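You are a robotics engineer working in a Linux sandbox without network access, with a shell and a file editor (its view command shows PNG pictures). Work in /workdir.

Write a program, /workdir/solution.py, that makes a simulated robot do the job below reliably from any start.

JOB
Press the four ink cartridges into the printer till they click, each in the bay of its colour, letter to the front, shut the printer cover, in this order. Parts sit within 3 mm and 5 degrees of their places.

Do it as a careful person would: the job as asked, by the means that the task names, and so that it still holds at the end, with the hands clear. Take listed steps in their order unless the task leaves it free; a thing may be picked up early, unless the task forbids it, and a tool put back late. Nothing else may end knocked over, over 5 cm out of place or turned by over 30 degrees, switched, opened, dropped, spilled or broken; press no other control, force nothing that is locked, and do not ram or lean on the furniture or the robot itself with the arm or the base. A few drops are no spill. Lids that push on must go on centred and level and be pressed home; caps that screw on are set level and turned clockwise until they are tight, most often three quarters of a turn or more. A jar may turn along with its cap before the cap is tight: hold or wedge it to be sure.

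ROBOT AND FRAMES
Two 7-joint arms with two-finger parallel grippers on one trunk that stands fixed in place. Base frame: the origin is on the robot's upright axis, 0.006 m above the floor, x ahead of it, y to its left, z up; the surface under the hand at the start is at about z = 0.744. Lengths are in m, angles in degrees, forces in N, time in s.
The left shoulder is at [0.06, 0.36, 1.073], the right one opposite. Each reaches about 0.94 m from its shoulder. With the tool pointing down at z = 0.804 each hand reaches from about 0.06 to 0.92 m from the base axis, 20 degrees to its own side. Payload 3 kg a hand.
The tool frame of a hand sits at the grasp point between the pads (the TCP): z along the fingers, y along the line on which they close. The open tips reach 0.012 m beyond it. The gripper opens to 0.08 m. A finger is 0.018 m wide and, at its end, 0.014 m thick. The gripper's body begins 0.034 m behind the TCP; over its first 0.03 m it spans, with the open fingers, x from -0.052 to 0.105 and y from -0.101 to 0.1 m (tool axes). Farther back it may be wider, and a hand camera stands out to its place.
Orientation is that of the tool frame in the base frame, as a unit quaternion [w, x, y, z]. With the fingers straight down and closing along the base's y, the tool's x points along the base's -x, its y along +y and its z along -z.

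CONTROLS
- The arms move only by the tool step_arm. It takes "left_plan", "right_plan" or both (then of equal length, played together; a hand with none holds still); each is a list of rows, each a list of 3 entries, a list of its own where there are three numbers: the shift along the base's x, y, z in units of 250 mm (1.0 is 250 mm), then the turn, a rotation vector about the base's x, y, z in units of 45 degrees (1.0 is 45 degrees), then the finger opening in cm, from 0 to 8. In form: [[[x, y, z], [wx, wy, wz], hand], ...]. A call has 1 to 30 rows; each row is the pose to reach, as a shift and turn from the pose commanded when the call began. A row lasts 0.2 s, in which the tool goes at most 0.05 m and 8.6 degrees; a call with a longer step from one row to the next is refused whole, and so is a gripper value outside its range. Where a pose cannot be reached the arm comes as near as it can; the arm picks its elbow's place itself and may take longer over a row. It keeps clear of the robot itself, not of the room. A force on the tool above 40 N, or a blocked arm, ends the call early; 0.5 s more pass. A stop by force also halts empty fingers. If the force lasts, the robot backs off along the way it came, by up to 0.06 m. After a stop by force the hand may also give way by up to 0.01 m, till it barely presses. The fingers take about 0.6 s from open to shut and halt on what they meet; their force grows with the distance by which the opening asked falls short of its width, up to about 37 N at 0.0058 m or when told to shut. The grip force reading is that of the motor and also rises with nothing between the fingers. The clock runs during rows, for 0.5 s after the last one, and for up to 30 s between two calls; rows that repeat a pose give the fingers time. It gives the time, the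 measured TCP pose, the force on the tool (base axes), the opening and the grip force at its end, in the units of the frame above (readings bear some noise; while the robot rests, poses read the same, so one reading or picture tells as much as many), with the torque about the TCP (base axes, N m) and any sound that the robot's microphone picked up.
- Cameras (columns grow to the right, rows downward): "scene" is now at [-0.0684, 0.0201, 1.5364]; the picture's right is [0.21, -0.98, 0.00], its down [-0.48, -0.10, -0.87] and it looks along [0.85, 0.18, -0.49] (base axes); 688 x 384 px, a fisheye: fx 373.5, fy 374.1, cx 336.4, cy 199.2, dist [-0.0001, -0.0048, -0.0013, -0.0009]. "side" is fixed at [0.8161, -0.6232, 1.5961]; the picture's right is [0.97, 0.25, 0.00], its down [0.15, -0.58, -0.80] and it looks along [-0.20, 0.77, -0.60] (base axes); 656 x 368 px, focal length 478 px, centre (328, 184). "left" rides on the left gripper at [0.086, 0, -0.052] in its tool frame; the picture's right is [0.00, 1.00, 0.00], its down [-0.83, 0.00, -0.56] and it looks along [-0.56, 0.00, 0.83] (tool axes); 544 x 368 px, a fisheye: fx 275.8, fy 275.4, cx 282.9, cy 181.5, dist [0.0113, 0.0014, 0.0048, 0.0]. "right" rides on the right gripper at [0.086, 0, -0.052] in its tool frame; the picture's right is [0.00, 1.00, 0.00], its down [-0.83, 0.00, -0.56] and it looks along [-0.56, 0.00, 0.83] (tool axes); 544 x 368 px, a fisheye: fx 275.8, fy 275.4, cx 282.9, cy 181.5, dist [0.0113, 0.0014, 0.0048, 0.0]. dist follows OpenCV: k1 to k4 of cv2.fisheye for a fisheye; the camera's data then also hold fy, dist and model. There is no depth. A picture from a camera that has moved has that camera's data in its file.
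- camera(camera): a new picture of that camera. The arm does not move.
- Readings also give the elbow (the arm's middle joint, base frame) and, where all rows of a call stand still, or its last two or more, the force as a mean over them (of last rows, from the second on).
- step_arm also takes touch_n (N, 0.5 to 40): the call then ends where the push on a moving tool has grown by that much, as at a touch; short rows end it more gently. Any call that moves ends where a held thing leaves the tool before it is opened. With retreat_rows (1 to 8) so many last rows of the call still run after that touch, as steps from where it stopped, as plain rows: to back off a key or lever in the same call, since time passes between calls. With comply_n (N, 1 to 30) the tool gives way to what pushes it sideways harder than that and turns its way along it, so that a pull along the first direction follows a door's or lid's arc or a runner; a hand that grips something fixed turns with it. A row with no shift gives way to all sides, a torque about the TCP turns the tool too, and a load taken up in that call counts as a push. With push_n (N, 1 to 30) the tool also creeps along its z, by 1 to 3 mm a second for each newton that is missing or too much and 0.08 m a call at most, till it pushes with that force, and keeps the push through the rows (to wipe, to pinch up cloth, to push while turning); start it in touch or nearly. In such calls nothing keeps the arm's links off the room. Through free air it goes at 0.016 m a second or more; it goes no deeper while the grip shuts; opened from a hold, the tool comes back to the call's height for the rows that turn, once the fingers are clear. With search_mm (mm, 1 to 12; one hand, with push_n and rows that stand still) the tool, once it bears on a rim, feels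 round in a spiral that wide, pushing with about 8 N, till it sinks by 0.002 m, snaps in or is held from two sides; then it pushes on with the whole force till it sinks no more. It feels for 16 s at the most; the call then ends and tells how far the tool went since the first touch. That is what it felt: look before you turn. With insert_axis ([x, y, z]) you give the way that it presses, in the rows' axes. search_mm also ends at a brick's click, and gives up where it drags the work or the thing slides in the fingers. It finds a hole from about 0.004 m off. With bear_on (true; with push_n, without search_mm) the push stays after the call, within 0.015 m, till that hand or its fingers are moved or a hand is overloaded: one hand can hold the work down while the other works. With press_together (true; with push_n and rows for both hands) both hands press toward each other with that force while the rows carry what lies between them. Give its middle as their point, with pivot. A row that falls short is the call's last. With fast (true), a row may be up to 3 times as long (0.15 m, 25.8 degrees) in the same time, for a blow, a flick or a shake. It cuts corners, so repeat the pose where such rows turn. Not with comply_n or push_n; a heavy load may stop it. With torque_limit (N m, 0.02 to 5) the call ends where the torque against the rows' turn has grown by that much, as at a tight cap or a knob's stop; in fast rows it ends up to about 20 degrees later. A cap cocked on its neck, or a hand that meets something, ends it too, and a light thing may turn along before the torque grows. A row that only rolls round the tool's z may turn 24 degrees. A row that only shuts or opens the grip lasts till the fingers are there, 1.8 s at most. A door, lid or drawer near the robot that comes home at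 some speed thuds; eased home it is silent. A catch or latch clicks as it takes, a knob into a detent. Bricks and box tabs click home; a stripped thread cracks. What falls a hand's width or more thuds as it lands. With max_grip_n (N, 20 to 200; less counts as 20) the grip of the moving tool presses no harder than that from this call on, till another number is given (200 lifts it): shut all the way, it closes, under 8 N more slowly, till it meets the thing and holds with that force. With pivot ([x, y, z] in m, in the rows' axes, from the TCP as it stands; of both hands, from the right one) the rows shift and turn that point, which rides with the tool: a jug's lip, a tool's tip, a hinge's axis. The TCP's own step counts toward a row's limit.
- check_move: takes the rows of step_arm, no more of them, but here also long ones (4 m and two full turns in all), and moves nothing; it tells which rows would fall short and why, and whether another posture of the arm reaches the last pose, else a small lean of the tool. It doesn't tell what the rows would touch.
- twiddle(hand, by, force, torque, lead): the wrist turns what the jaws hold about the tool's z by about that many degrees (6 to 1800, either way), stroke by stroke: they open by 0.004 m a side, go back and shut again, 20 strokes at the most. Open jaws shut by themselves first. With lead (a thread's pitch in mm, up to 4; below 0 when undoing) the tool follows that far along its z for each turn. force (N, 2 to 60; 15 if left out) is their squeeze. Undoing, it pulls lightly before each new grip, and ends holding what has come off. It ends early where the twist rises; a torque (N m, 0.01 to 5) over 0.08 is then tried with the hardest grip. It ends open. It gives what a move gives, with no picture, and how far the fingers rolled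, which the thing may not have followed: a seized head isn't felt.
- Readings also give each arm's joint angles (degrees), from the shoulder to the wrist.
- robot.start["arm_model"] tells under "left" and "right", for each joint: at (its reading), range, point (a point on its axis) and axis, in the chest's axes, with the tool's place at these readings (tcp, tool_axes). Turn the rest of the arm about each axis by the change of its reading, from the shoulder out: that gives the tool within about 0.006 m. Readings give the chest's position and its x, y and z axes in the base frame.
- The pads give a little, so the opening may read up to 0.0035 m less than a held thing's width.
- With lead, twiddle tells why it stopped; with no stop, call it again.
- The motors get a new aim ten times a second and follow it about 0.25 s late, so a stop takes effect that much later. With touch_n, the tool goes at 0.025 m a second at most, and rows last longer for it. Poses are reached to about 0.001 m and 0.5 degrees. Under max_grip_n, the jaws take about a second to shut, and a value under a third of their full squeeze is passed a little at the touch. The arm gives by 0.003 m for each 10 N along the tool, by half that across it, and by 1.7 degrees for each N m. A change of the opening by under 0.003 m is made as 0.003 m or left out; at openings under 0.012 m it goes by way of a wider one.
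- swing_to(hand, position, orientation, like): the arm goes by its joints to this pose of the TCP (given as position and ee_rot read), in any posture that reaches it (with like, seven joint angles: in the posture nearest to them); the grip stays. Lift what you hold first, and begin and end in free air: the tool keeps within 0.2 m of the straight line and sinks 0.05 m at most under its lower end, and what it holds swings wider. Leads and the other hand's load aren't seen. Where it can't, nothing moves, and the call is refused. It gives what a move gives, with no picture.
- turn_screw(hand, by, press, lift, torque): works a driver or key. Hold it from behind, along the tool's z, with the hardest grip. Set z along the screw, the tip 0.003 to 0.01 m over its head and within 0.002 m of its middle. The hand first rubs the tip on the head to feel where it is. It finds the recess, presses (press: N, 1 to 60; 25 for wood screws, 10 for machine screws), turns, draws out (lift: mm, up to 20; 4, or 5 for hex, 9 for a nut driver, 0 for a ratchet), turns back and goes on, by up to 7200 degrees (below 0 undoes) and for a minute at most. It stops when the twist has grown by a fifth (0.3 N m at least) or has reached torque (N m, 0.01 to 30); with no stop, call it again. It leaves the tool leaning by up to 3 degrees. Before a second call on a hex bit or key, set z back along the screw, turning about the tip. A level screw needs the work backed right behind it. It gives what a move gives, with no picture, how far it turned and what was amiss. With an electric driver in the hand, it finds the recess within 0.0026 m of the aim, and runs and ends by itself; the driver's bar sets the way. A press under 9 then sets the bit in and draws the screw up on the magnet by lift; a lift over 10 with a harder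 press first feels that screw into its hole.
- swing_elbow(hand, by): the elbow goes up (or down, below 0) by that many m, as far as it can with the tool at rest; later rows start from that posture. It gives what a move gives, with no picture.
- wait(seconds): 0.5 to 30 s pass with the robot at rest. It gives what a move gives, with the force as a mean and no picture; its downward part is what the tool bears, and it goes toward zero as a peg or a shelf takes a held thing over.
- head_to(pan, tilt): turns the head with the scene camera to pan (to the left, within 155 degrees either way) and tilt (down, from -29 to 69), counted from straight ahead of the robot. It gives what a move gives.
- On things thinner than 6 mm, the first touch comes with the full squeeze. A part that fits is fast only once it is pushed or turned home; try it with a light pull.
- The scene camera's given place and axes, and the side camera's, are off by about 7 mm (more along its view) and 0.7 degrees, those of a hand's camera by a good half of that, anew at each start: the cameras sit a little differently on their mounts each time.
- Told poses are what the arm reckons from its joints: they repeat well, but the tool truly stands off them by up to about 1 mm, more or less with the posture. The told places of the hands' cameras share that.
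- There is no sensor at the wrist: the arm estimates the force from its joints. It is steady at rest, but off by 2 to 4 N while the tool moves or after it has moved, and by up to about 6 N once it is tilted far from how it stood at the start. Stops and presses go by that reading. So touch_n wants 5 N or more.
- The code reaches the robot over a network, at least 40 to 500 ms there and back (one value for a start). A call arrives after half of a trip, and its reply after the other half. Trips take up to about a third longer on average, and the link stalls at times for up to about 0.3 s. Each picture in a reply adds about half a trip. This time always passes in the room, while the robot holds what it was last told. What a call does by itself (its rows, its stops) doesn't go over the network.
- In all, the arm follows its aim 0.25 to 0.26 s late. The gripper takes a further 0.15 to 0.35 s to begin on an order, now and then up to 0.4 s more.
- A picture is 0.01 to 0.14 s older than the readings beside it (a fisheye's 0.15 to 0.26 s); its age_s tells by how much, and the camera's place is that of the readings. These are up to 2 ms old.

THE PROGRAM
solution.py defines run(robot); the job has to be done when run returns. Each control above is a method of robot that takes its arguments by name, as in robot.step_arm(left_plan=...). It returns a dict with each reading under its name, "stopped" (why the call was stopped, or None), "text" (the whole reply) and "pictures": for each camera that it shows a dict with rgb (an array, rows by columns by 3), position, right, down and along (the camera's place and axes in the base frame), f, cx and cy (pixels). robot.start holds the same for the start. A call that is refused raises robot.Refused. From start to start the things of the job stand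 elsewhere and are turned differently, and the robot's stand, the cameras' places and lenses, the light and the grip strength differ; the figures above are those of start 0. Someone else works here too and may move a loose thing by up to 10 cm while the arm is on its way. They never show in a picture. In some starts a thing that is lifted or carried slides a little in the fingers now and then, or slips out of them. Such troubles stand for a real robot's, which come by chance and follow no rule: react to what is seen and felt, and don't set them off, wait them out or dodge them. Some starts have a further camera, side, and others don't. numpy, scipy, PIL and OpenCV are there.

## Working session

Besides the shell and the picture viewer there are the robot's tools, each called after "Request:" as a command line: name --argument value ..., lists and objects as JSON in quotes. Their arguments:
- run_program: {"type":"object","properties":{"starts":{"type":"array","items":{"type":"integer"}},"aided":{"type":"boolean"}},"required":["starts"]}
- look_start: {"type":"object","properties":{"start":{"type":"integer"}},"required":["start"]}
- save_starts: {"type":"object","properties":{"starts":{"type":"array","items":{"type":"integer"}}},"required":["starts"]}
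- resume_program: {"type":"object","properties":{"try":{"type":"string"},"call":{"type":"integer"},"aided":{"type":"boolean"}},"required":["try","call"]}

Start 0 reads:
clock: 0.0
left_position: [0.5195, 0.2263, 1.277]
left_ee_rot: [0.0, 0.001, 1.0, 0.0]
left_force: [0.0, 0.0, 0.0]
left_wrist_torque: [0.0, 0.0, 0.0]
left_grip_width: 0.0799
left_grip_force: 0.1
left_joint angles: [8.0, -13.5, 7.0, 103.1, 1.6, 90.4, 14.8]
left_elbow: [0.064, 0.3489, 1.3992]
right_position: [0.507, -0.2546, 1.309]
right_ee_rot: [0.0, 0.0, 1.0, 0.0]
right_force: [0.0, 0.0, 0.0]
right_wrist_torque: [0.0, 0.0, 0.0]
right_grip_width: 0.0799
right_grip_force: 0.1
right_joint angles: [6.2, -15.4, 5.8, 100.2, 1.5, 95.1, 12.0]
right_elbow: [0.054, -0.3522, 1.3989]
chest position: [-0.0, 0.0, 1.073]
chest axes: [[1.0, -0.0001, 0.0], [0.0001, 1.0, 0.0], [0.0, 0.0, 1.0]]
head pan, tilt: [11.9, 29.5]
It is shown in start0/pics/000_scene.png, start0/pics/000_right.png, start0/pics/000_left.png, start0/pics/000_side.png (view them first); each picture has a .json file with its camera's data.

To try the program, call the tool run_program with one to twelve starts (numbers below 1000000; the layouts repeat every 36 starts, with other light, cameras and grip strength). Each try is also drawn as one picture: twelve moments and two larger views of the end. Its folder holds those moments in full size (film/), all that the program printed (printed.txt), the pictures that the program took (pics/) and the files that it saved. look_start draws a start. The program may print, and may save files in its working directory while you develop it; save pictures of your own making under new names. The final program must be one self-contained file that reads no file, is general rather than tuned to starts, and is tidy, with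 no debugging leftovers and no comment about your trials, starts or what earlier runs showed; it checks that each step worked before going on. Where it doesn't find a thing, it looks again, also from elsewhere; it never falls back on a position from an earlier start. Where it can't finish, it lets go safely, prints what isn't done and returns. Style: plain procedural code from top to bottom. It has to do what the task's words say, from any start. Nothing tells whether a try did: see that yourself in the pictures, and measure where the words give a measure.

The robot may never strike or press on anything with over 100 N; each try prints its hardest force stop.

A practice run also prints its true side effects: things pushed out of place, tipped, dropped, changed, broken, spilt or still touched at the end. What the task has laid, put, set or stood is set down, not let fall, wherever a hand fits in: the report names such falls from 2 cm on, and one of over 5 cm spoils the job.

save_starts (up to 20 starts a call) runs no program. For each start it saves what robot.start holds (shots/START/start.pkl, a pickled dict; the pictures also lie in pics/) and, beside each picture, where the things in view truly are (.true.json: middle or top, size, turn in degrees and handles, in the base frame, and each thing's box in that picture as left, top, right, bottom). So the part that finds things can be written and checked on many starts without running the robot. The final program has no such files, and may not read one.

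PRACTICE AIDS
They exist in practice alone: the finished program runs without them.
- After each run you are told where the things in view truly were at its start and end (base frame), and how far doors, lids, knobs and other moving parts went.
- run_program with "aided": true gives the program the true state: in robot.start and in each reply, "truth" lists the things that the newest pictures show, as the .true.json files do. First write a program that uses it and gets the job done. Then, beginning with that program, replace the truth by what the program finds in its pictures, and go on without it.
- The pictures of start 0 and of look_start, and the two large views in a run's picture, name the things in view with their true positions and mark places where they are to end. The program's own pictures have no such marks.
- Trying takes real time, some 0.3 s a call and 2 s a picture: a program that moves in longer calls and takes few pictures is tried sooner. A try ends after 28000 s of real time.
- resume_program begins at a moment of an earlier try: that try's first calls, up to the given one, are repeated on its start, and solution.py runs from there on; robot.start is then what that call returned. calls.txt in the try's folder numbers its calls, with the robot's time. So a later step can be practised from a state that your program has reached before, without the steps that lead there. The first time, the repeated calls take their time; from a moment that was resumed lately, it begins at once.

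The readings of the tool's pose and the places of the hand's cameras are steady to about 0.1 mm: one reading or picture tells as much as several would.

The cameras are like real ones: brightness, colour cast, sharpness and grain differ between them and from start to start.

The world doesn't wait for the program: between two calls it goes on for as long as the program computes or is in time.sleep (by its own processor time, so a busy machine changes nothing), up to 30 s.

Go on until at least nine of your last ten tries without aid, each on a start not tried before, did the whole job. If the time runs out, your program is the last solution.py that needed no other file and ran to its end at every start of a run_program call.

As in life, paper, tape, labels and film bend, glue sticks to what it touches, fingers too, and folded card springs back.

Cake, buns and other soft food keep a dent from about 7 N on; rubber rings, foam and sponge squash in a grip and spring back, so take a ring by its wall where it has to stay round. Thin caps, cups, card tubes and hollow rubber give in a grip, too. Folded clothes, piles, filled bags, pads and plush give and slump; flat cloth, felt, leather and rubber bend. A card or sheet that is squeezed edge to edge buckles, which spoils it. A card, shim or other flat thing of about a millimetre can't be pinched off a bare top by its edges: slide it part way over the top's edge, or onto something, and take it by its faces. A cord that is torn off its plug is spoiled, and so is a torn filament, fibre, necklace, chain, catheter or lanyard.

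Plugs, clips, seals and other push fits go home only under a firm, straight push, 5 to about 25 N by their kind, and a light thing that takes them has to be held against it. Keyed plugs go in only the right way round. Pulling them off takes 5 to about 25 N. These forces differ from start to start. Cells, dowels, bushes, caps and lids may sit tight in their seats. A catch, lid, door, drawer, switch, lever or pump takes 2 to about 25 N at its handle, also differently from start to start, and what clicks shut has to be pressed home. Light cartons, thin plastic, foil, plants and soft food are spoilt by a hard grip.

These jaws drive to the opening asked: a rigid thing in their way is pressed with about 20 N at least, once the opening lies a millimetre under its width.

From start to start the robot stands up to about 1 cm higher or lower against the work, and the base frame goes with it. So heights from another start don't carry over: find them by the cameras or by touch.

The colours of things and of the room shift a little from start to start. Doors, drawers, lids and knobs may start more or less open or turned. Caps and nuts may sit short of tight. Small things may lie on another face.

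```bash
cd /workdir; ls -laR . | head -50; for f in start0/pics/*.json; do echo $f; cat $f; echo; done
```

```text
.:
total 16
drwxr-xr-x  4 agent agent 4096 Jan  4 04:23 .
drwxr-xr-x 22 root  root  4096 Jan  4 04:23 ..
drwxr-xr-x  2 agent agent 4096 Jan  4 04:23 pics
drwxr-xr-x  3 agent agent 4096 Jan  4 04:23 start0

./pics:
total 8
drwxr-xr-x 2 agent agent 4096 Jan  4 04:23 .
drwxr-xr-x 4 agent agent 4096 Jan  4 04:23 ..

./start0:
total 12
drwxr-xr-x 3 agent agent 4096 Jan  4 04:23 .
drwxr-xr-x 4 agent agent 4096 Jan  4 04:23 ..
drwxr-xr-x 2 agent agent 4096 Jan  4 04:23 pics

./start0/pics:
total 1188
drwxr-xr-x 2 agent agent   4096 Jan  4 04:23 .
drwxr-xr-x 3 agent agent   4096 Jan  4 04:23 ..
-rw-r--r-- 1 agent agent    266 Jan  1  1970 000_left.json
-rw-r--r-- 1 agent agent 269162 Jan  1  1970 000_left.png
-rw-r--r-- 1 agent agent    268 Jan  1  1970 000_right.json
-rw-r--r-- 1 agent agent 234340 Jan  1  1970 000_right.png
-rw-r--r-- 1 agent agent    278 Jan  1  1970 000_scene.json
-rw-r--r-- 1 agent agent 332175 Jan  1  1970 000_scene.png
-rw-r--r-- 1 agent agent    197 Jan  1  1970 000_side.json
-rw-r--r-- 1 agent agent 346117 Jan  1  1970 000_side.png
start0/pics/000_left.json
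{"position": [0.4331, 0.2268, 1.3287], "right": [0.0013, 1.0, 0.0001], "down": [0.8279, -0.0011, 0.561], "along": [0.561, -0.0006, -0.8279], "f": 275.8, "cx": 282.9, "cy": 181.5, "fy": 275.4, "dist": [0.0113, 0.0014, 0.0048, 0.0], "model": "fisheye", "age_s": 0.211}
start0/pics/000_right.json
{"position": [0.4204, -0.254, 1.3616], "right": [0.0005, 1.0, 0.0002], "down": [0.8274, -0.0006, 0.5617], "along": [0.5617, -0.0002, -0.8274], "f": 275.8, "cx": 282.9, "cy": 181.5, "fy": 275.4, "dist": [0.0113, 0.0014, 0.0048, 0.0], "model": "fisheye", "age_s": 0.219}
start0/pics/000_scene.json
{"position": [-0.0684, 0.0201, 1.5364], "right": [0.2054, -0.9787, 0.0], "down": [-0.4821, -0.1012, -0.8703], "along": [0.8517, 0.1787, -0.4926], "f": 373.5, "cx": 336.4, "cy": 199.2, "fy": 374.1, "dist": [-0.0001, -0.0048, -0.0013, -0.0009], "model": "fisheye", "age_s": 0.226}
start0/pics/000_side.json
{"position": [0.8161, -0.6232, 1.5961], "right": [0.968, 0.2508, 0.0], "down": [0.1504, -0.5804, -0.8003], "along": [-0.2007, 0.7747, -0.5996], "f": 477.8, "cx": 328.0, "cy": 184.0, "age_s": 0.049}
```

View /workdir/start0/pics/000_scene.png

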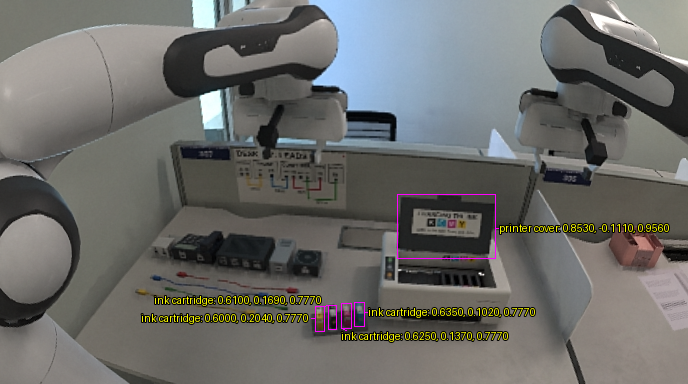

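View /workdir/start0/pics/000_right.png

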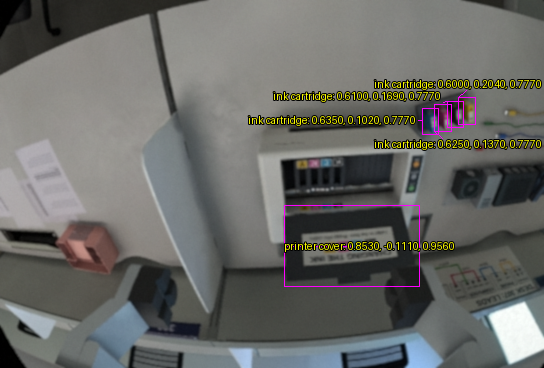

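View /workdir/start0/pics/000_left.png

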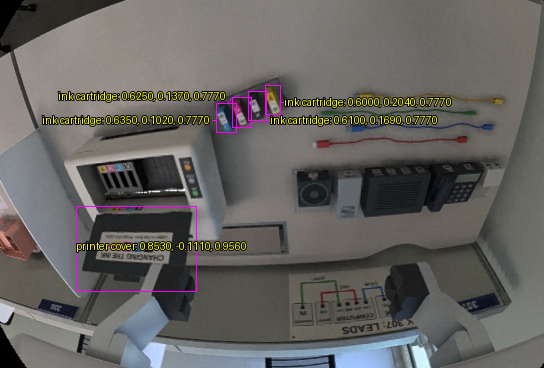

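View /workdir/start0/pics/000_side.png

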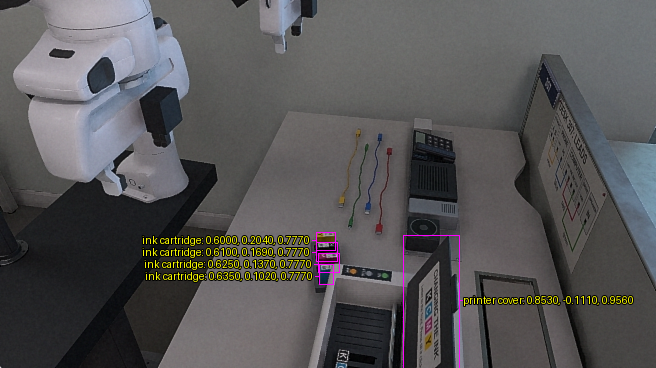

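Request:
save_starts --starts '[0,1,2,3,4,5,6,7,8,9,10,11,12,13,14,15,16,17,18,19]'

```text
shots/0: start.pkl, pics/000_scene.true.json, pics/000_right.true.json, pics/000_left.true.json, pics/000_side.true.json
shots/1: start.pkl, pics/000_scene.true.json, pics/000_right.true.json, pics/000_left.true.json, pics/000_side.true.json
shots/2: start.pkl, pics/000_scene.true.json, pics/000_right.true.json, pics/000_left.true.json, pics/000_side.true.json
shots/3: start.pkl, pics/000_scene.true.json, pics/000_right.true.json, pics/000_left.true.json, pics/000_side.true.json
shots/4: start.pkl, pics/000_scene.true.json, pics/000_right.true.json, pics/000_left.true.json, pics/000_side.true.json
shots/5: start.pkl, pics/000_scene.true.json, pics/000_right.true.json, pics/000_left.true.json, pics/000_side.true.json
shots/6: start.pkl, pics/000_scene.true.json, pics/000_right.true.json, pics/000_left.true.json, pics/000_side.true.json
shots/7: start.pkl, pics/000_scene.true.json, pics/000_right.true.json, pics/000_left.true.json, pics/000_side.true.json
shots/8: start.pkl, pics/000_scene.true.json, pics/000_right.true.json, pics/000_left.true.json, pics/000_side.true.json
shots/9: start.pkl, pics/000_scene.true.json, pics/000_right.true.json, pics/000_left.true.json, pics/000_side.true.json
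shots/10: start.pkl, pics/000_scene.true.json, pics/000_right.true.json, pics/000_left.true.json, pics/000_side.true.json
shots/11: start.pkl, pics/000_scene.true.json, pics/000_right.true.json, pics/000_left.true.json, pics/000_side.true.json
shots/12: start.pkl, pics/000_scene.true.json, pics/000_right.true.json, pics/000_left.true.json, pics/000_side.true.json
shots/13: start.pkl, pics/000_scene.true.json, pics/000_right.true.json, pics/000_left.true.json, pics/000_side.true.json
shots/14: start.pkl, pics/000_scene.true.json, pics/000_right.true.json, pics/000_left.true.json, pics/000_side.true.json
shots/15: start.pkl, pics/000_scene.true.json, pics/000_right.true.json, pics/000_left.true.json, pics/000_side.true.json
shots/16: start.pkl, pics/000_scene.true.json, pics/000_right.true.json, pics/000_left.true.json, pics/000_side.true.json
shots/17: start.pkl, pics/000_scene.true.json, pics/000_right.true.json, pics/000_left.true.json, pics/000_side.true.json
shots/18: start.pkl, pics/000_scene.true.json, pics/000_right.true.json, pics/000_left.true.json, pics/000_side.true.json
shots/19: start.pkl, pics/000_scene.true.json, pics/000_right.true.json, pics/000_left.true.json, pics/000_side.true.json
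```

```bash
cd /workdir; nproc; free -g; python3 -c "import cv2, scipy, numpy, sys; print(cv2.__version__, scipy.__version__, numpy.__version__, sys.version)"; pip list 2>/dev/null | head -50
```

```text
2
               total        used        free      shared  buff/cache   available
Mem:               3           0           3           0           0           3
Swap:              0           0           0
4.12.0 1.16.1 2.3.5 3.13.15 (main, Aug  5 2026, 12:25:43) [GCC 15.3.0]
```

```bash
cd /workdir; ls shots/0 shots/0/pics; cat shots/0/pics/000_left.true.json; echo; python3 -c "
import pickle
s=pickle.load(open('shots/0/start.pkl','rb'))
for k,v in s.items():
    if k=='pictures':
        for c,p in v.items(): print(c,{a:(b if a!='rgb' else b.shape) for a,b in p.items()})
    else: print(k,v)
"
```

```text
shots/0:
pics
start.pkl

shots/0/pics:
000_left.json
000_left.png
000_left.true.json
000_right.json
000_right.png
000_right.true.json
000_scene.json
000_scene.png
000_scene.true.json
000_side.json
000_side.png
000_side.true.json
{"time_s": 0.0, "things": [{"name": "ink cartridge", "centre": [0.61, 0.169, 0.777], "size": [0.016, 0.049, 0.056], "yaw": 110.0, "tilt": 0, "foot_top_z": [0.749, 0.805], "box": [248, 91, 266, 120]}, {"name": "ink cartridge", "centre": [0.635, 0.102, 0.777], "size": [0.016, 0.049, 0.056], "yaw": 110.0, "tilt": 0, "foot_top_z": [0.749, 0.805], "box": [216, 103, 236, 132]}, {"name": "ink cartridge", "centre": [0.625, 0.137, 0.777], "size": [0.016, 0.049, 0.056], "yaw": -70.0, "tilt": 0, "foot_top_z": [0.749, 0.805], "box": [232, 97, 251, 127]}, {"name": "ink cartridge", "centre": [0.6, 0.204, 0.777], "size": [0.016, 0.049, 0.056], "yaw": -70.0, "tilt": 0, "foot_top_z": [0.749, 0.805], "box": [265, 85, 280, 114]}, {"name": "printer cover",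 "centre": [0.853, -0.111, 0.956], "handles": [[0.884, -0.109, 1.034]], "moves": "turns", "axis": [-0.08, 1.0, 0.0], "pivot": [0.825, -0.113, 0.883], "now": 112.1, "shut_open": [0.0, 125.0], "box": [76, 206, 196, 291]}]}
stopped None
text clock: 0.0
left_position: [0.5195, 0.2263, 1.277]
left_ee_rot: [0.0, 0.001, 1.0, 0.0]
left_force: [0.0, 0.0, 0.0]
left_wrist_torque: [0.0, 0.0, 0.0]
left_grip_width: 0.0799
left_grip_force: 0.1
left_joint angles: [8.0, -13.5, 7.0, 103.1, 1.6, 90.4, 14.8]
left_elbow: [0.064, 0.3489, 1.3992]
right_position: [0.507, -0.2546, 1.309]
right_ee_rot: [0.0, 0.0, 1.0, 0.0]
right_force: [0.0, 0.0, 0.0]
right_wrist_torque: [0.0, 0.0, 0.0]
right_grip_width: 0.0799
right_grip_force: 0.1
right_joint angles: [6.2, -15.4, 5.8, 100.2, 1.5, 95.1, 12.0]
right_elbow: [0.054, -0.3522, 1.3989]
chest position: [-0.0, 0.0, 1.073]
chest axes: [[1.0, -0.0001, 0.0], [0.0001, 1.0, 0.0], [0.0, 0.0, 1.0]]
head pan, tilt: [11.9, 29.5]
clock 0.0
left_position [0.5195, 0.2263, 1.277]
left_ee_rot [0.0, 0.001, 1.0, 0.0]
left_force [0.0, 0.0, 0.0]
left_wrist_torque [0.0, 0.0, 0.0]
left_grip_width 0.0799
left_grip_force 0.1
left_joint angles [8.0, -13.5, 7.0, 103.1, 1.6, 90.4, 14.8]
left_elbow [0.064, 0.3489, 1.3992]
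right_position [0.507, -0.2546, 1.309]
right_ee_rot [0.0, 0.0, 1.0, 0.0]
right_force [0.0, 0.0, 0.0]
right_wrist_torque [0.0, 0.0, 0.0]
right_grip_width 0.0799
right_grip_force 0.1
right_joint angles [6.2, -15.4, 5.8, 100.2, 1.5, 95.1, 12.0]
right_elbow [0.054, -0.3522, 1.3989]
chest position [-0.0, 0.0, 1.073]
chest axes [[1.0, -0.0001, 0.0], [0.0001, 1.0, 0.0], [0.0, 0.0, 1.0]]
head pan, tilt [11.9, 29.5]
scene {'position': array([-0.0684,  0.0201,  1.5364]), 'right': array([ 0.2054, -0.9787,  0.    ]), 'down': array([-0.4821, -0.1012, -0.8703]), 'along': array([ 0.8517,  0.1787, -0.4926]), 'f': 373.5, 'cx': 336.4, 'cy': 199.2, 'fy': 374.1, 'dist': array([-0.0001, -0.0048, -0.0013, -0.0009]), 'model': 'fisheye', 'age_s': 0.226, 'rgb': (384, 688, 3)}
right {'position': array([ 0.4204, -0.254 ,  1.3616]), 'right': array([5.e-04, 1.e+00, 2.e-04]), 'down': array([ 8.274e-01, -6.000e-04,  5.617e-01]), 'along': array([ 5.617e-01, -2.000e-04, -8.274e-01]), 'f': 275.8, 'cx': 282.9, 'cy': 181.5, 'fy': 275.4, 'dist': array([0.0113, 0.0014, 0.0048, 0.    ]), 'model': 'fisheye', 'age_s': 0.219, 'rgb': (368, 544, 3)}
left {'position': array([0.4331, 0.2268, 1.3287]), 'right': array([1.3e-03, 1.0e+00, 1.0e-04]), 'down': array([ 0.8279, -0.0011,  0.561 ]), 'along': array([ 5.610e-01, -6.000e-04, -8.279e-01]), 'f': 275.8, 'cx': 282.9, 'cy': 181.5, 'fy': 275.4, 'dist': array([0.0113, 0.0014, 0.0048, 0.    ]), 'model': 'fisheye', 'age_s': 0.211, 'rgb': (368, 544, 3)}
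side {'position': array([ 0.8161, -0.6232,  1.5961]), 'right': array([0.968 , 0.2508, 0.    ]), 'down': array([ 0.1504, -0.5804, -0.8003]), 'along': array([-0.2007,  0.7747, -0.5996]), 'f': 477.8, 'cx': 328.0, 'cy': 184.0, 'age_s': 0.049, 'rgb': (368, 656, 3)}
arm_model {'left': {'at': [8.02, -13.51, 7.01, 103.06, 1.64, 90.37, 14.79], 'range': [[-164.0, 164.0], [-99.0, 99.0], [-164.0, 164.0], [6.0, 174.0], [-164.0, 164.0], [-33.0, 179.0], [-209.0, 119.0]], 'point': [[0.06, 0.36, 0.0], [0.06, 0.36, 0.0], [-0.0131, 0.3703, 0.3073], [0.0644, 0.3492, 0.3264], [0.4345, 0.2487, 0.4112], [0.4345, 0.2487, 0.4112], [0.5195, 0.2261, 0.3041]], 'axis': [[0.0, 0.0, -1.0], [0.1394, 0.9902, 0.0], [0.2313, -0.0326, -0.9724], [0.256, 0.9663, 0.0285], [-0.9666, 0.2562, -0.006], [0.2562, 0.9666, -0.0002], [0.0004, 0.0001, 1.0]], 'slides': [False, False, False, False, False, False, False], 'tcp': [0.5194, 0.2261, 0.2041], 'tool_axes': [[-1.0, 0.0009, 0.0004], [0.0009, 1.0, -0.0001], [-0.0004, -0.0001, -1.0]]}, 'right': {'at': [6.23, -15.39, 5.79, 100.17, 1.52, 95.13, 11.96], 'range': [[-164.0, 164.0], [-99.0, 99.0], [-164.0, 164.0], [6.0, 174.0], [-164.0, 164.0], [-33.0, 179.0], [-209.0, 119.0]], 'point': [[0.06, -0.36, 0.0], [0.06, -0.36, 0.0], [-0.0234, -0.3691, 0.3047], [0.0544, -0.3522, 0.3265], [0.4209, -0.2724, 0.443], [0.4209, -0.2724, 0.443], [0.507, -0.2542, 0.336]], 'axis': [[0.0, 0.0, 1.0], [-0.1086, 0.9941, 0.0], [-0.2638, -0.0288, 0.9641], [-0.2047, 0.9785, -0.0268], [0.9744, 0.2063, 0.0896], [-0.2071, 0.9783, -0.0003], [0.0003, -0.0002, -1.0]], 'slides': [False, False, False, False, False, False, False], 'tcp': [0.507, -0.2542, 0.236], 'tool_axes': [[-1.0, 0.0002, -0.0003], [0.0002, 1.0, -0.0002], [0.0003, -0.0002, -1.0]]}}
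```

Request:
save_starts --starts '[20,21,22,23,24,25,26,27,28,29,30,31,32,33,34,35]'

```text
shots/20: start.pkl, pics/000_scene.true.json, pics/000_right.true.json, pics/000_left.true.json, pics/000_side.true.json
shots/21: start.pkl, pics/000_scene.true.json, pics/000_right.true.json, pics/000_left.true.json, pics/000_side.true.json
shots/22: start.pkl, pics/000_scene.true.json, pics/000_right.true.json, pics/000_left.true.json, pics/000_side.true.json
shots/23: start.pkl, pics/000_scene.true.json, pics/000_right.true.json, pics/000_left.true.json, pics/000_side.true.json
shots/24: start.pkl, pics/000_scene.true.json, pics/000_right.true.json, pics/000_left.true.json, pics/000_side.true.json
shots/25: start.pkl, pics/000_scene.true.json, pics/000_right.true.json, pics/000_left.true.json, pics/000_side.true.json
shots/26: start.pkl, pics/000_scene.true.json, pics/000_right.true.json, pics/000_left.true.json, pics/000_side.true.json
shots/27: start.pkl, pics/000_scene.true.json, pics/000_right.true.json, pics/000_left.true.json, pics/000_side.true.json
shots/28: start.pkl, pics/000_scene.true.json, pics/000_right.true.json, pics/000_left.true.json, pics/000_side.true.json
shots/29: start.pkl, pics/000_scene.true.json, pics/000_right.true.json, pics/000_left.true.json, pics/000_side.true.json
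shots/30: start.pkl, pics/000_scene.true.json, pics/000_right.true.json, pics/000_left.true.json, pics/000_side.true.json
shots/31: start.pkl, pics/000_scene.true.json, pics/000_right.true.json, pics/000_left.true.json, pics/000_side.true.json
shots/32: start.pkl, pics/000_scene.true.json, pics/000_right.true.json, pics/000_left.true.json, pics/000_side.true.json
shots/33: start.pkl, pics/000_scene.true.json, pics/000_right.true.json, pics/000_left.true.json, pics/000_side.true.json
shots/34: start.pkl, pics/000_scene.true.json, pics/000_right.true.json, pics/000_left.true.json, pics/000_side.true.json
shots/35: start.pkl, pics/000_scene.true.json, pics/000_right.true.json, pics/000_left.true.json, pics/000_side.true.json
```

```bash
cd /workdir; cat > summ.py <<'E'
import json,glob,pickle,numpy as np
for s in range(36):
    T={}
    for f in glob.glob(f'shots/{s}/pics/*.true.json'):
        for t in json.load(open(f))['things']:
            T[(t['name'],tuple(t['centre']))]=t
    st=pickle.load(open(f'shots/{s}/start.pkl','rb'))
    print(s,list(st['pictures']),st['left_position'],st['right_position'],st['head pan, tilt'],st['chest position'])
    for k,t in sorted(T.items()):
        if t['name']=='printer cover': print('    cover',t['centre'],t['handles'],t['axis'],t['pivot'],t['now'],t['shut_open'])
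        else: print('   ',t['name'],t['centre'],t['size'],t['yaw'],t['tilt'])
E
python3 summ.py
```

```text
0 ['scene', 'right', 'left', 'side'] [0.5195, 0.2263, 1.277] [0.507, -0.2546, 1.309] [11.9, 29.5] [-0.0, 0.0, 1.073]
    ink cartridge [0.6, 0.204, 0.777] [0.016, 0.049, 0.056] -70.0 0
    ink cartridge [0.61, 0.169, 0.777] [0.016, 0.049, 0.056] 110.0 0
    ink cartridge [0.625, 0.137, 0.777] [0.016, 0.049, 0.056] -70.0 0
    ink cartridge [0.635, 0.102, 0.777] [0.016, 0.049, 0.056] 110.0 0
    cover [0.853, -0.111, 0.956] [[0.884, -0.109, 1.034]] [-0.08, 1.0, 0.0] [0.825, -0.113, 0.883] 112.1 [0.0, 125.0]
1 ['scene', 'right', 'left', 'side'] [0.5954, 0.2254, 1.3003] [0.5998, -0.3585, 1.277] [-4.2, 43.0] [-0.0, 0.0002, 1.0731]
    ink cartridge [0.553, 0.061, 0.778] [0.016, 0.049, 0.056] 80.0 0
    ink cartridge [0.562, 0.096, 0.778] [0.016, 0.049, 0.056] -100.0 0
    ink cartridge [0.565, 0.132, 0.778] [0.016, 0.049, 0.056] 80.0 0
    ink cartridge [0.574, 0.167, 0.778] [0.016, 0.049, 0.056] -100.0 0
    cover [0.736, -0.222, 0.955] [[0.774, -0.224, 1.03]] [0.07, 1.0, 0.0] [0.703, -0.219, 0.885] 116.8 [0.0, 125.0]
2 ['scene', 'right', 'left', 'side'] [0.5827, 0.1772, 1.2358] [0.5112, -0.3628, 1.2887] [-33.1, 53.5] [-0.0002, -0.0, 1.0728]
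    ink cartridge [0.623, 0.065, 0.789] [0.016, 0.049, 0.056] -65.0 0
    ink cartridge [0.635, 0.031, 0.789] [0.016, 0.049, 0.056] 115.0 0
    ink cartridge [0.653, -0.001, 0.789] [0.016, 0.049, 0.056] -65.0 0
    ink cartridge [0.666, -0.034, 0.789] [0.016, 0.049, 0.056] 115.0 0
    cover [0.825, -0.249, 0.969] [[0.854, -0.245, 1.048]] [-0.11, 0.99, 0.0] [0.8, -0.251, 0.896] 110.5 [0.0, 125.0]
3 ['scene', 'right', 'left', 'side'] [0.4594, 0.156, 1.2797] [0.5614, -0.2298, 1.2201] [-14.9, 35.2] [-0.0, -0.0, 1.0731]
    ink cartridge [0.578, 0.148, 0.783] [0.016, 0.049, 0.056] -67.0 0
    ink cartridge [0.59, 0.114, 0.783] [0.016, 0.049, 0.056] 113.0 0
    ink cartridge [0.607, 0.082, 0.783] [0.016, 0.049, 0.056] -67.0 0
    ink cartridge [0.619, 0.048, 0.783] [0.016, 0.049, 0.056] 113.0 0
    cover [0.788, -0.216, 0.964] [[0.813, -0.219, 1.044]] [0.12, 0.99, 0.0] [0.767, -0.214, 0.889] 107.5 [0.0, 125.0]
4 ['scene', 'right', 'left', 'side'] [0.4744, 0.0999, 1.2745] [0.5697, -0.2528, 1.2254] [-3.2, 33.9] [-0.0002, 0.0001, 1.0729]
    ink cartridge [0.659, 0.037, 0.79] [0.016, 0.049, 0.056] 85.0 0
    ink cartridge [0.665, 0.073, 0.79] [0.016, 0.049, 0.056] -95.0 0
    ink cartridge [0.666, 0.109, 0.79] [0.016, 0.049, 0.056] 85.0 0
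    ink cartridge [0.672, 0.144, 0.79] [0.016, 0.049, 0.056] -95.0 0
    inkjet printer [0.664, -0.227, 0.825] [0.36, 0.26, 0.135] -97.0 0
    cover [0.724, -0.235, 0.968] [[0.757, -0.239, 1.045]] [0.12, 0.99, 0.0] [0.694, -0.231, 0.896] 114.0 [0.0, 125.0]
5 ['scene', 'right', 'left', 'side'] [0.4776, 0.0836, 1.2823] [0.3974, -0.3644, 1.2686] [-15.8, 42.8] [-0.0, -0.0, 1.0728]
    ink cartridge [0.575, 0.022, 0.766] [0.016, 0.049, 0.056] 162.0 90
    ink cartridge [0.589, -0.066, 0.791] [0.016, 0.049, 0.056] 98.0 0
    ink cartridge [0.597, -0.101, 0.791] [0.016, 0.049, 0.056] -82.0 0
    ink cartridge [0.599, -0.137, 0.791] [0.016, 0.049, 0.056] 98.0 0
    cover [0.775, -0.345, 0.973] [[0.798, -0.342, 1.054]] [-0.11, 0.99, 0.0] [0.755, -0.347, 0.898] 106.1 [0.0, 125.0]
6 ['scene', 'right', 'left', 'side'] [0.5717, 0.2596, 1.2627] [0.4881, -0.254, 1.2395] [-21.3, 28.5] [0.0001, -0.0, 1.0731]
    ink cartridge [0.512, 0.059, 0.782] [0.016, 0.049, 0.056] 61.0 0
    ink cartridge [0.532, 0.089, 0.782] [0.016, 0.049, 0.056] -119.0 0
    ink cartridge [0.547, 0.121, 0.782] [0.016, 0.049, 0.056] 61.0 0
    ink cartridge [0.568, 0.151, 0.782] [0.016, 0.049, 0.056] -119.0 0
    cover [0.749, -0.189, 0.962] [[0.778, -0.195, 1.041]] [0.19, 0.98, 0.0] [0.725, -0.185, 0.888] 110.4 [0.0, 125.0]
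7 ['scene', 'right', 'left', 'side'] [0.4581, 0.1598, 1.3136] [0.5454, -0.3019, 1.2635] [-9.2, 39.9] [0.0001, -0.0002, 1.073]
    ink cartridge [0.665, -0.008, 0.787] [0.016, 0.049, 0.056] 82.0 0
    ink cartridge [0.673, 0.028, 0.787] [0.016, 0.049, 0.056] -98.0 0
    ink cartridge [0.675, 0.064, 0.787] [0.016, 0.049, 0.056] 82.0 0
    ink cartridge [0.772, 0.018, 0.762] [0.016, 0.049, 0.056] 17.0 90
    cover [0.81, -0.262, 0.966] [[0.842, -0.268, 1.044]] [0.17, 0.99, 0.0] [0.782, -0.257, 0.893] 112.8 [0.0, 125.0]
8 ['scene', 'right', 'left', 'side'] [0.5866, 0.2822, 1.3212] [0.4486, -0.184, 1.3335] [-8.0, 38.5] [-0.0001, -0.0001, 1.073]
    ink cartridge [0.772, 0.055, 0.793] [0.016, 0.049, 0.056] 88.0 0
    ink cartridge [0.775, 0.127, 0.793] [0.016, 0.049, 0.056] 88.0 0
    ink cartridge [0.776, 0.091, 0.793] [0.016, 0.049, 0.056] -92.0 0
    ink cartridge [0.779, 0.163, 0.793] [0.016, 0.049, 0.056] -92.0 0
    cover [0.84, -0.19, 0.97] [[0.876, -0.196, 1.046]] [0.15, 0.99, 0.0] [0.809, -0.186, 0.899] 115.4 [0.0, 125.0]
9 ['scene', 'right', 'left', 'side'] [0.588, 0.1275, 1.276] [0.5446, -0.2827, 1.2488] [-10.0, 37.1] [-0.0, -0.0001, 1.0731]
    ink cartridge [0.55, 0.064, 0.767] [0.016, 0.049, 0.056] -99.0 90
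    ink cartridge [0.638, 0.088, 0.792] [0.016, 0.049, 0.056] -84.0 0
    ink cartridge [0.646, 0.016, 0.792] [0.016, 0.049, 0.056] -84.0 0
    ink cartridge [0.647, -0.02, 0.792] [0.016, 0.049, 0.056] 96.0 0
    cover [0.811, -0.222, 0.974] [[0.835, -0.218, 1.054]] [-0.17, 0.99, 0.0] [0.791, -0.225, 0.898] 106.6 [0.0, 125.0]
10 ['scene', 'right', 'left', 'side'] [0.4635, 0.2413, 1.2682] [0.5595, -0.214, 1.2247] [-20.1, 45.4] [-0.0002, 0.0001, 1.0731]
    ink cartridge [0.753, 0.087, 0.78] [0.016, 0.049, 0.056] 48.0 0
    ink cartridge [0.779, 0.112, 0.78] [0.016, 0.049, 0.056] -132.0 0
    ink cartridge [0.801, 0.141, 0.78] [0.016, 0.049, 0.056] 48.0 0
    ink cartridge [0.827, 0.166, 0.78] [0.016, 0.049, 0.056] -132.0 0
    cover [0.835, -0.169, 0.955] [[0.877, -0.175, 1.028]] [0.16, 0.99, 0.0] [0.799, -0.163, 0.887] 120.0 [0.0, 125.0]
11 ['scene', 'right', 'left', 'side'] [0.5759, 0.2986, 1.2997] [0.4741, -0.1034, 1.2604] [0.4, 39.9] [0.0001, -0.0001, 1.0731]
    ink cartridge [0.648, 0.188, 0.78] [0.016, 0.049, 0.056] 59.0 0
    ink cartridge [0.669, 0.217, 0.78] [0.016, 0.049, 0.056] -121.0 0
    ink cartridge [0.685, 0.25, 0.78] [0.016, 0.049, 0.056] 59.0 0
    ink cartridge [0.706, 0.279, 0.78] [0.016, 0.049, 0.056] -121.0 0
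    cover [0.793, -0.054, 0.954] [[0.835, -0.054, 1.027]] [0.01, 1.0, 0.0] [0.756, -0.053, 0.886] 120.0 [0.0, 125.0]
12 ['scene', 'right', 'left', 'side'] [0.468, 0.1279, 1.2303] [0.4249, -0.2336, 1.3249] [-1.4, 41.2] [0.0, -0.0001, 1.0731]
    ink cartridge [0.578, 0.046, 0.791] [0.016, 0.049, 0.056] 89.0 0
    ink cartridge [0.58, 0.118, 0.791] [0.016, 0.049, 0.056] 89.0 0
    ink cartridge [0.582, 0.082, 0.791] [0.016, 0.049, 0.056] -91.0 0
    ink cartridge [0.583, 0.153, 0.791] [0.016, 0.049, 0.056] -91.0 0
    cover [0.763, -0.196, 0.966] [[0.805, -0.197, 1.039]] [0.02, 1.0, 0.0] [0.725, -0.195, 0.898] 120.0 [0.0, 125.0]
13 ['scene', 'right', 'left', 'side'] [0.4727, 0.1101, 1.2664] [0.5386, -0.2653, 1.3115] [-25.4, 34.4] [-0.0001, 0.0003, 1.073]
    ink cartridge [0.667, 0.196, 0.762] [0.016, 0.049, 0.056] 15.0 90
    ink cartridge [0.735, 0.004, 0.787] [0.016, 0.049, 0.056] 89.0 0
    ink cartridge [0.738, 0.04, 0.787] [0.016, 0.049, 0.056] -91.0 0
    ink cartridge [0.739, 0.112, 0.787] [0.016, 0.049, 0.056] -91.0 0
    cover [0.864, -0.22, 0.967] [[0.894, -0.222, 1.046]] [0.05, 1.0, 0.0] [0.839, -0.219, 0.894] 110.7 [0.0, 125.0]
14 ['scene', 'right', 'left', 'side'] [0.4995, 0.2739, 1.2799] [0.5484, -0.1277, 1.2353] [6.4, 41.4] [-0.0001, 0.0002, 1.0731]
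    ink cartridge [0.475, 0.294, 0.752] [0.016, 0.049, 0.056] -176.0 90
    ink cartridge [0.62, 0.236, 0.777] [0.016, 0.049, 0.056] 100.0 0
    ink cartridge [0.629, 0.201, 0.777] [0.016, 0.049, 0.056] -80.0 0
    ink cartridge [0.632, 0.165, 0.777] [0.016, 0.049, 0.056] 100.0 0
    cover [0.822, -0.038, 0.949] [[0.869, -0.03, 1.019]] [-0.17, 0.99, 0.0] [0.781, -0.045, 0.884] 124.3 [0.0, 125.0]
15 ['scene', 'right', 'left', 'side'] [0.5315, 0.1218, 1.2576] [0.5525, -0.3727, 1.2201] [-30.7, 24.2] [-0.0, 0.0002, 1.0731]
    ink cartridge [0.667, 0.012, 0.774] [0.016, 0.049, 0.056] 85.0 0
    ink cartridge [0.674, 0.047, 0.774] [0.016, 0.049, 0.056] -95.0 0
    ink cartridge [0.674, 0.083, 0.774] [0.016, 0.049, 0.056] 85.0 0
    ink cartridge [0.68, 0.119, 0.774] [0.016, 0.049, 0.056] -95.0 0
    cover [0.745, -0.259, 0.948] [[0.786, -0.266, 1.021]] [0.15, 0.99, 0.0] [0.708, -0.254, 0.88] 120.0 [0.0, 125.0]
16 ['scene', 'right', 'left', 'side'] [0.5341, 0.1524, 1.3046] [0.4432, -0.3314, 1.2572] [-8.0, 42.0] [0.0001, 0.0001, 1.0731]
    ink cartridge [0.564, -0.011, 0.784] [0.016, 0.049, 0.056] 60.0 0
    ink cartridge [0.584, 0.019, 0.784] [0.016, 0.049, 0.056] -120.0 0
    ink cartridge [0.62, 0.081, 0.784] [0.016, 0.049, 0.056] -120.0 0
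    ink cartridge [0.791, 0.019, 0.759] [0.016, 0.049, 0.056] 164.0 90
    cover [0.799, -0.276, 0.962] [[0.836, -0.279, 1.037]] [0.08, 1.0, 0.0] [0.767, -0.273, 0.891] 115.9 [0.0, 125.0]
17 ['scene', 'right', 'left', 'side'] [0.5571, 0.1958, 1.2467] [0.5699, -0.3047, 1.2896] [13.8, 27.5] [0.0001, 0.0001, 1.0728]
    ink cartridge [0.684, 0.208, 0.778] [0.016, 0.049, 0.056] -63.0 0
    ink cartridge [0.698, 0.174, 0.778] [0.016, 0.049, 0.056] 117.0 0
    ink cartridge [0.717, 0.144, 0.778] [0.016, 0.049, 0.056] -63.0 0
    ink cartridge [0.731, 0.11, 0.778] [0.016, 0.049, 0.056] 117.0 0
    cover [0.81, -0.153, 0.958] [[0.838, -0.152, 1.037]] [-0.02, 1.0, 0.0] [0.786, -0.154, 0.884] 109.5 [0.0, 125.0]
18 ['scene', 'right', 'left', 'side'] [0.567, 0.2426, 1.3135] [0.5031, -0.263, 1.2211] [3.1, 35.7] [-0.0001, -0.0, 1.0731]
    ink cartridge [0.544, 0.205, 0.759] [0.016, 0.049, 0.056] 130.0 90
    ink cartridge [0.698, 0.056, 0.784] [0.016, 0.049, 0.056] 88.0 0
    ink cartridge [0.703, 0.092, 0.784] [0.016, 0.049, 0.056] -92.0 0
    ink cartridge [0.705, 0.164, 0.784] [0.016, 0.049, 0.056] -92.0 0
    cover [0.841, -0.157, 0.964] [[0.87, -0.153, 1.043]] [-0.13, 0.99, 0.0] [0.815, -0.16, 0.891] 110.9 [0.0, 125.0]
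19 ['scene', 'right', 'left', 'side'] [0.5064, 0.1944, 1.2297] [0.5679, -0.1821, 1.2905] [8.2, 44.0] [-0.0, -0.0001, 1.0729]
    ink cartridge [0.547, 0.201, 0.792] [0.016, 0.049, 0.056] -56.0 0
    ink cartridge [0.565, 0.17, 0.792] [0.016, 0.049, 0.056] 124.0 0
    ink cartridge [0.587, 0.142, 0.792] [0.016, 0.049, 0.056] -56.0 0
    ink cartridge [0.605, 0.11, 0.792] [0.016, 0.049, 0.056] 124.0 0
    cover [0.733, -0.144, 0.97] [[0.77, -0.146, 1.046]] [0.06, 1.0, 0.0] [0.702, -0.142, 0.898] 115.6 [0.0, 125.0]
20 ['scene', 'right', 'left', 'side'] [0.5536, 0.1373, 1.2804] [0.4735, -0.2093, 1.2183] [-1.9, 43.3] [-0.0, 0.0, 1.0729]
    ink cartridge [0.594, 0.055, 0.785] [0.016, 0.049, 0.056] 73.0 0
    ink cartridge [0.608, 0.088, 0.785] [0.016, 0.049, 0.056] -107.0 0
    ink cartridge [0.615, 0.123, 0.785] [0.016, 0.049, 0.056] 73.0 0
    ink cartridge [0.629, 0.157, 0.785] [0.016, 0.049, 0.056] -107.0 0
    cover [0.759, -0.228, 0.963] [[0.794, -0.235, 1.039]] [0.21, 0.98, 0.0] [0.729, -0.221, 0.891] 114.9 [0.0, 125.0]
21 ['scene', 'right', 'left', 'side'] [0.5898, 0.2, 1.2823] [0.5108, -0.3272, 1.3087] [-5.5, 36.9] [-0.0, -0.0001, 1.0733]
    ink cartridge [0.664, 0.068, 0.776] [0.016, 0.049, 0.056] 94.0 0
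    ink cartridge [0.664, 0.105, 0.776] [0.016, 0.049, 0.056] -86.0 0
    ink cartridge [0.668, -0.003, 0.776] [0.016, 0.049, 0.056] 94.0 0
    ink cartridge [0.801, -0.048, 0.771] [0.016, 0.049, 0.056] 53.0 0
    cover [0.758, -0.284, 0.955] [[0.788, -0.291, 1.033]] [0.23, 0.97, 0.0] [0.732, -0.278, 0.882] 111.5 [0.0, 125.0]
22 ['scene', 'right', 'left', 'side'] [0.6151, 0.2175, 1.2342] [0.6093, -0.2999, 1.2177] [10.3, 41.9] [-0.0001, 0.0, 1.073]
    ink cartridge [0.68, 0.107, 0.783] [0.016, 0.049, 0.056] 77.0 0
    ink cartridge [0.691, 0.141, 0.783] [0.016, 0.049, 0.056] -103.0 0
    ink cartridge [0.696, 0.177, 0.783] [0.016, 0.049, 0.056] 77.0 0
    ink cartridge [0.813, 0.243, 0.778] [0.016, 0.049, 0.056] -104.0 0
    cover [0.846, -0.163, 0.955] [[0.891, -0.174, 1.026]] [0.24, 0.97, 0.0] [0.806, -0.153, 0.889] 123.2 [0.0, 125.0]
23 ['scene', 'right', 'left', 'side'] [0.476, 0.0904, 1.2541] [0.5696, -0.2759, 1.265] [-29.8, 33.9] [0.0001, 0.0, 1.073]
    ink cartridge [0.699, 0.122, 0.785] [0.016, 0.049, 0.056] -76.0 0
    ink cartridge [0.705, 0.086, 0.785] [0.016, 0.049, 0.056] 104.0 0
    ink cartridge [0.716, 0.052, 0.785] [0.016, 0.049, 0.056] -76.0 0
    ink cartridge [0.721, 0.016, 0.785] [0.016, 0.049, 0.056] 104.0 0
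    cover [0.853, -0.252, 0.966] [[0.879, -0.252, 1.046]] [0.02, 1.0, 0.0] [0.831, -0.251, 0.891] 107.6 [0.0, 125.0]
24 ['scene', 'right', 'left', 'side'] [0.4817, 0.2532, 1.3079] [0.5978, -0.218, 1.274] [-3.3, 29.3] [0.0001, -0.0, 1.073]
    ink cartridge [0.591, 0.124, 0.78] [0.016, 0.049, 0.056] 61.0 0
    ink cartridge [0.611, 0.154, 0.78] [0.016, 0.049, 0.056] -119.0 0
    ink cartridge [0.625, 0.187, 0.78] [0.016, 0.049, 0.056] 61.0 0
    ink cartridge [0.645, 0.217, 0.78] [0.016, 0.049, 0.056] -119.0 0
    cover [0.792, -0.128, 0.959] [[0.825, -0.126, 1.036]] [-0.07, 1.0, 0.0] [0.764, -0.13, 0.886] 112.9 [0.0, 125.0]
25 ['scene', 'right', 'left', 'side'] [0.5907, 0.279, 1.2266] [0.6236, -0.3071, 1.2093] [-6.9, 44.2] [-0.0001, -0.0, 1.073]
    ink cartridge [0.686, 0.19, 0.775] [0.016, 0.049, 0.056] -52.0 0
    ink cartridge [0.705, 0.159, 0.775] [0.016, 0.049, 0.056] 128.0 0
    ink cartridge [0.73, 0.133, 0.775] [0.016, 0.049, 0.056] -52.0 0
    ink cartridge [0.749, 0.102, 0.775] [0.016, 0.049, 0.056] 128.0 0
    cover [0.822, -0.125, 0.952] [[0.859, -0.119, 1.028]] [-0.17, 0.99, 0.0] [0.79, -0.131, 0.882] 116.2 [0.0, 125.0]
26 ['scene', 'right', 'left', 'side'] [0.4648, 0.1391, 1.3079] [0.4677, -0.2629, 1.293] [-17.7, 32.1] [-0.0001, 0.0001, 1.0731]
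    ink cartridge [0.669, 0.105, 0.774] [0.016, 0.049, 0.056] -82.0 0
    ink cartridge [0.671, 0.068, 0.774] [0.016, 0.049, 0.056] 98.0 0
    ink cartridge [0.679, 0.033, 0.774] [0.016, 0.049, 0.056] -82.0 0
    ink cartridge [0.681, -0.003, 0.774] [0.016, 0.049, 0.056] 98.0 0
    cover [0.79, -0.265, 0.949] [[0.831, -0.273, 1.021]] [0.2, 0.98, 0.0] [0.753, -0.257, 0.88] 120.0 [0.0, 125.0]
27 ['scene', 'right', 'left', 'side'] [0.479, 0.0748, 1.26] [0.4695, -0.2715, 1.3178] [14.0, 43.4] [-0.0002, 0.0001, 1.0729]
    ink cartridge [0.585, -0.026, 0.783] [0.016, 0.049, 0.056] 73.0 0
    ink cartridge [0.599, 0.007, 0.783] [0.016, 0.049, 0.056] -107.0 0
    ink cartridge [0.62, 0.076, 0.783] [0.016, 0.049, 0.056] -107.0 0
    ink cartridge [0.775, 0.106, 0.778] [0.016, 0.049, 0.056] -85.0 0
    cover [0.785, -0.267, 0.965] [[0.807, -0.272, 1.046]] [0.21, 0.98, 0.0] [0.766, -0.263, 0.889] 105.7 [0.0, 125.0]
28 ['scene', 'right', 'left', 'side'] [0.5348, 0.0964, 1.2857] [0.5814, -0.3763, 1.2435] [-14.4, 34.5] [-0.0002, -0.0, 1.0729]
    ink cartridge [0.581, -0.026, 0.787] [0.016, 0.049, 0.056] 63.0 0
    ink cartridge [0.6, 0.004, 0.787] [0.016, 0.049, 0.056] -117.0 0
    ink cartridge [0.614, 0.038, 0.787] [0.016, 0.049, 0.056] 63.0 0
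    ink cartridge [0.633, 0.068, 0.787] [0.016, 0.049, 0.056] -117.0 0
    cover [0.789, -0.301, 0.965] [[0.824, -0.308, 1.042]] [0.2, 0.98, 0.0] [0.759, -0.295, 0.894] 114.6 [0.0, 125.0]
29 ['scene', 'right', 'left', 'side'] [0.4985, 0.1729, 1.2165] [0.5725, -0.337, 1.2362] [-4.5, 44.2] [0.0, -0.0, 1.0731]
    ink cartridge [0.466, 0.103, 0.779] [0.016, 0.049, 0.056] -82.0 0
    ink cartridge [0.468, 0.067, 0.779] [0.016, 0.049, 0.056] 98.0 0
    ink cartridge [0.476, 0.032, 0.779] [0.016, 0.049, 0.056] -82.0 0
    ink cartridge [0.478, -0.004, 0.779] [0.016, 0.049, 0.056] 98.0 0
    cover [0.735, -0.13, 0.954] [[0.777, -0.131, 1.027]] [0.02, 1.0, 0.0] [0.697, -0.129, 0.885] 120.0 [0.0, 125.0]
30 ['scene', 'right', 'left', 'side'] [0.4415, 0.2627, 1.2308] [0.6125, -0.2141, 1.2636] [12.4, 45.1] [0.0, -0.0001, 1.0732]
    ink cartridge [0.557, 0.215, 0.785] [0.016, 0.049, 0.056] -68.0 0
    ink cartridge [0.567, 0.181, 0.785] [0.016, 0.049, 0.056] 112.0 0
    ink cartridge [0.584, 0.149, 0.785] [0.016, 0.049, 0.056] -68.0 0
    ink cartridge [0.595, 0.114, 0.785] [0.016, 0.049, 0.056] 112.0 0
    cover [0.833, -0.111, 0.96] [[0.875, -0.116, 1.033]] [0.11, 0.99, 0.0] [0.796, -0.107, 0.892] 120.0 [0.0, 125.0]
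31 ['scene', 'right', 'left', 'side'] [0.4771, 0.0908, 1.2239] [0.5233, -0.356, 1.2729] [-10.9, 44.4] [-0.0, 0.0, 1.0729]
    ink cartridge [0.669, -0.023, 0.781] [0.016, 0.049, 0.056] 82.0 0
    ink cartridge [0.677, 0.013, 0.781] [0.016, 0.049, 0.056] -98.0 0
    ink cartridge [0.679, 0.049, 0.781] [0.016, 0.049, 0.056] 82.0 0
    ink cartridge [0.687, 0.084, 0.781] [0.016, 0.049, 0.056] -98.0 0
    cover [0.792, -0.334, 0.953] [[0.838, -0.345, 1.023]] [0.24, 0.97, 0.0] [0.751, -0.324, 0.888] 124.1 [0.0, 125.0]
32 ['scene', 'right', 'left', 'side'] [0.6402, 0.1627, 1.2222] [0.4614, -0.2451, 1.313] [4.7, 36.9] [0.0, -0.0001, 1.073]
    ink cartridge [0.638, 0.144, 0.775] [0.016, 0.049, 0.056] -61.0 0
    ink cartridge [0.653, 0.111, 0.775] [0.016, 0.049, 0.056] 119.0 0
    ink cartridge [0.672, 0.081, 0.775] [0.016, 0.049, 0.056] -61.0 0
    ink cartridge [0.687, 0.048, 0.775] [0.016, 0.049, 0.056] 119.0 0
    cover [0.88, -0.201, 0.957] [[0.904, -0.199, 1.037]] [-0.06, 1.0, 0.0] [0.859, -0.202, 0.882] 106.9 [0.0, 125.0]
33 ['scene', 'right', 'left', 'side'] [0.6301, 0.14, 1.2365] [0.4003, -0.3898, 1.3134] [-12.3, 37.1] [-0.0, -0.0001, 1.0731]
    ink cartridge [0.66, -0.1, 0.786] [0.016, 0.049, 0.056] 67.0 0
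    ink cartridge [0.677, -0.069, 0.786] [0.016, 0.049, 0.056] -113.0 0
    ink cartridge [0.688, -0.034, 0.786] [0.016, 0.049, 0.056] 67.0 0
    ink cartridge [0.706, -0.002, 0.786] [0.016, 0.049, 0.056] -113.0 0
    cover [0.757, -0.349, 0.964] [[0.791, -0.355, 1.041]] [0.17, 0.99, 0.0] [0.728, -0.344, 0.892] 114.1 [0.0, 125.0]
34 ['scene', 'right', 'left', 'side'] [0.5352, 0.086, 1.3149] [0.5308, -0.3069, 1.2426] [-25.7, 27.2] [-0.0, 0.0002, 1.073]
    ink cartridge [0.601, 0.114, 0.75] [0.016, 0.049, 0.056] 124.0 90
    ink cartridge [0.666, 0.041, 0.775] [0.016, 0.049, 0.056] 130.0 0
    ink cartridge [0.692, 0.015, 0.775] [0.016, 0.049, 0.056] -50.0 0
    ink cartridge [0.713, -0.014, 0.775] [0.016, 0.049, 0.056] 130.0 0
    cover [0.885, -0.232, 0.95] [[0.926, -0.223, 1.023]] [-0.21, 0.98, 0.0] [0.849, -0.24, 0.882] 120.0 [0.0, 125.0]
35 ['scene', 'right', 'left', 'side'] [0.4578, 0.1591, 1.2874] [0.5609, -0.298, 1.2455] [15.8, 31.8] [-0.0002, 0.0, 1.0731]
    ink cartridge [0.684, 0.003, 0.79] [0.016, 0.049, 0.056] 86.0 0
    ink cartridge [0.689, 0.039, 0.79] [0.016, 0.049, 0.056] -94.0 0
    ink cartridge [0.689, 0.075, 0.79] [0.016, 0.049, 0.056] 86.0 0
    ink cartridge [0.695, 0.111, 0.79] [0.016, 0.049, 0.056] -94.0 0
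    cover [0.863, -0.249, 0.967] [[0.901, -0.253, 1.042]] [0.09, 1.0, 0.0] [0.829, -0.246, 0.897] 117.2 [0.0, 125.0]
```

```bash
cd /workdir; mkdir -p v; cat > mont.py <<'E'
import cv2,numpy as np,sys
def mont(files,cols,out,scale=1.0,labels=None):
    ims=[cv2.imread(f) for f in files]
    h=max(i.shape[0] for i in ims); w=max(i.shape[1] for i in ims)
    rows=(len(ims)+cols-1)//cols
    M=np.zeros((rows*h,cols*w,3),np.uint8)
    for k,i in enumerate(ims):
        i=i.copy()
        cv2.putText(i,labels[k] if labels else str(k),(5,20),0,0.6,(0,255,255),2)
        M[k//cols*h:k//cols*h+i.shape[0],k%cols*w:k%cols*w+i.shape[1]]=i
    if scale!=1: M=cv2.resize(M,None,fx=scale,fy=scale,interpolation=cv2.INTER_AREA if scale<1 else cv2.INTER_CUBIC)
    cv2.imwrite(out,M)
if __name__=='__main__':
    for k in range(3):
        r=range(k*12,k*12+12)
        mont([f'shots/{s}/pics/000_scene.png' for s in r],3,f'v/scene{k}.png',labels=[str(s) for s in r])
E
python3 mont.py
```

```text
(no output)
```

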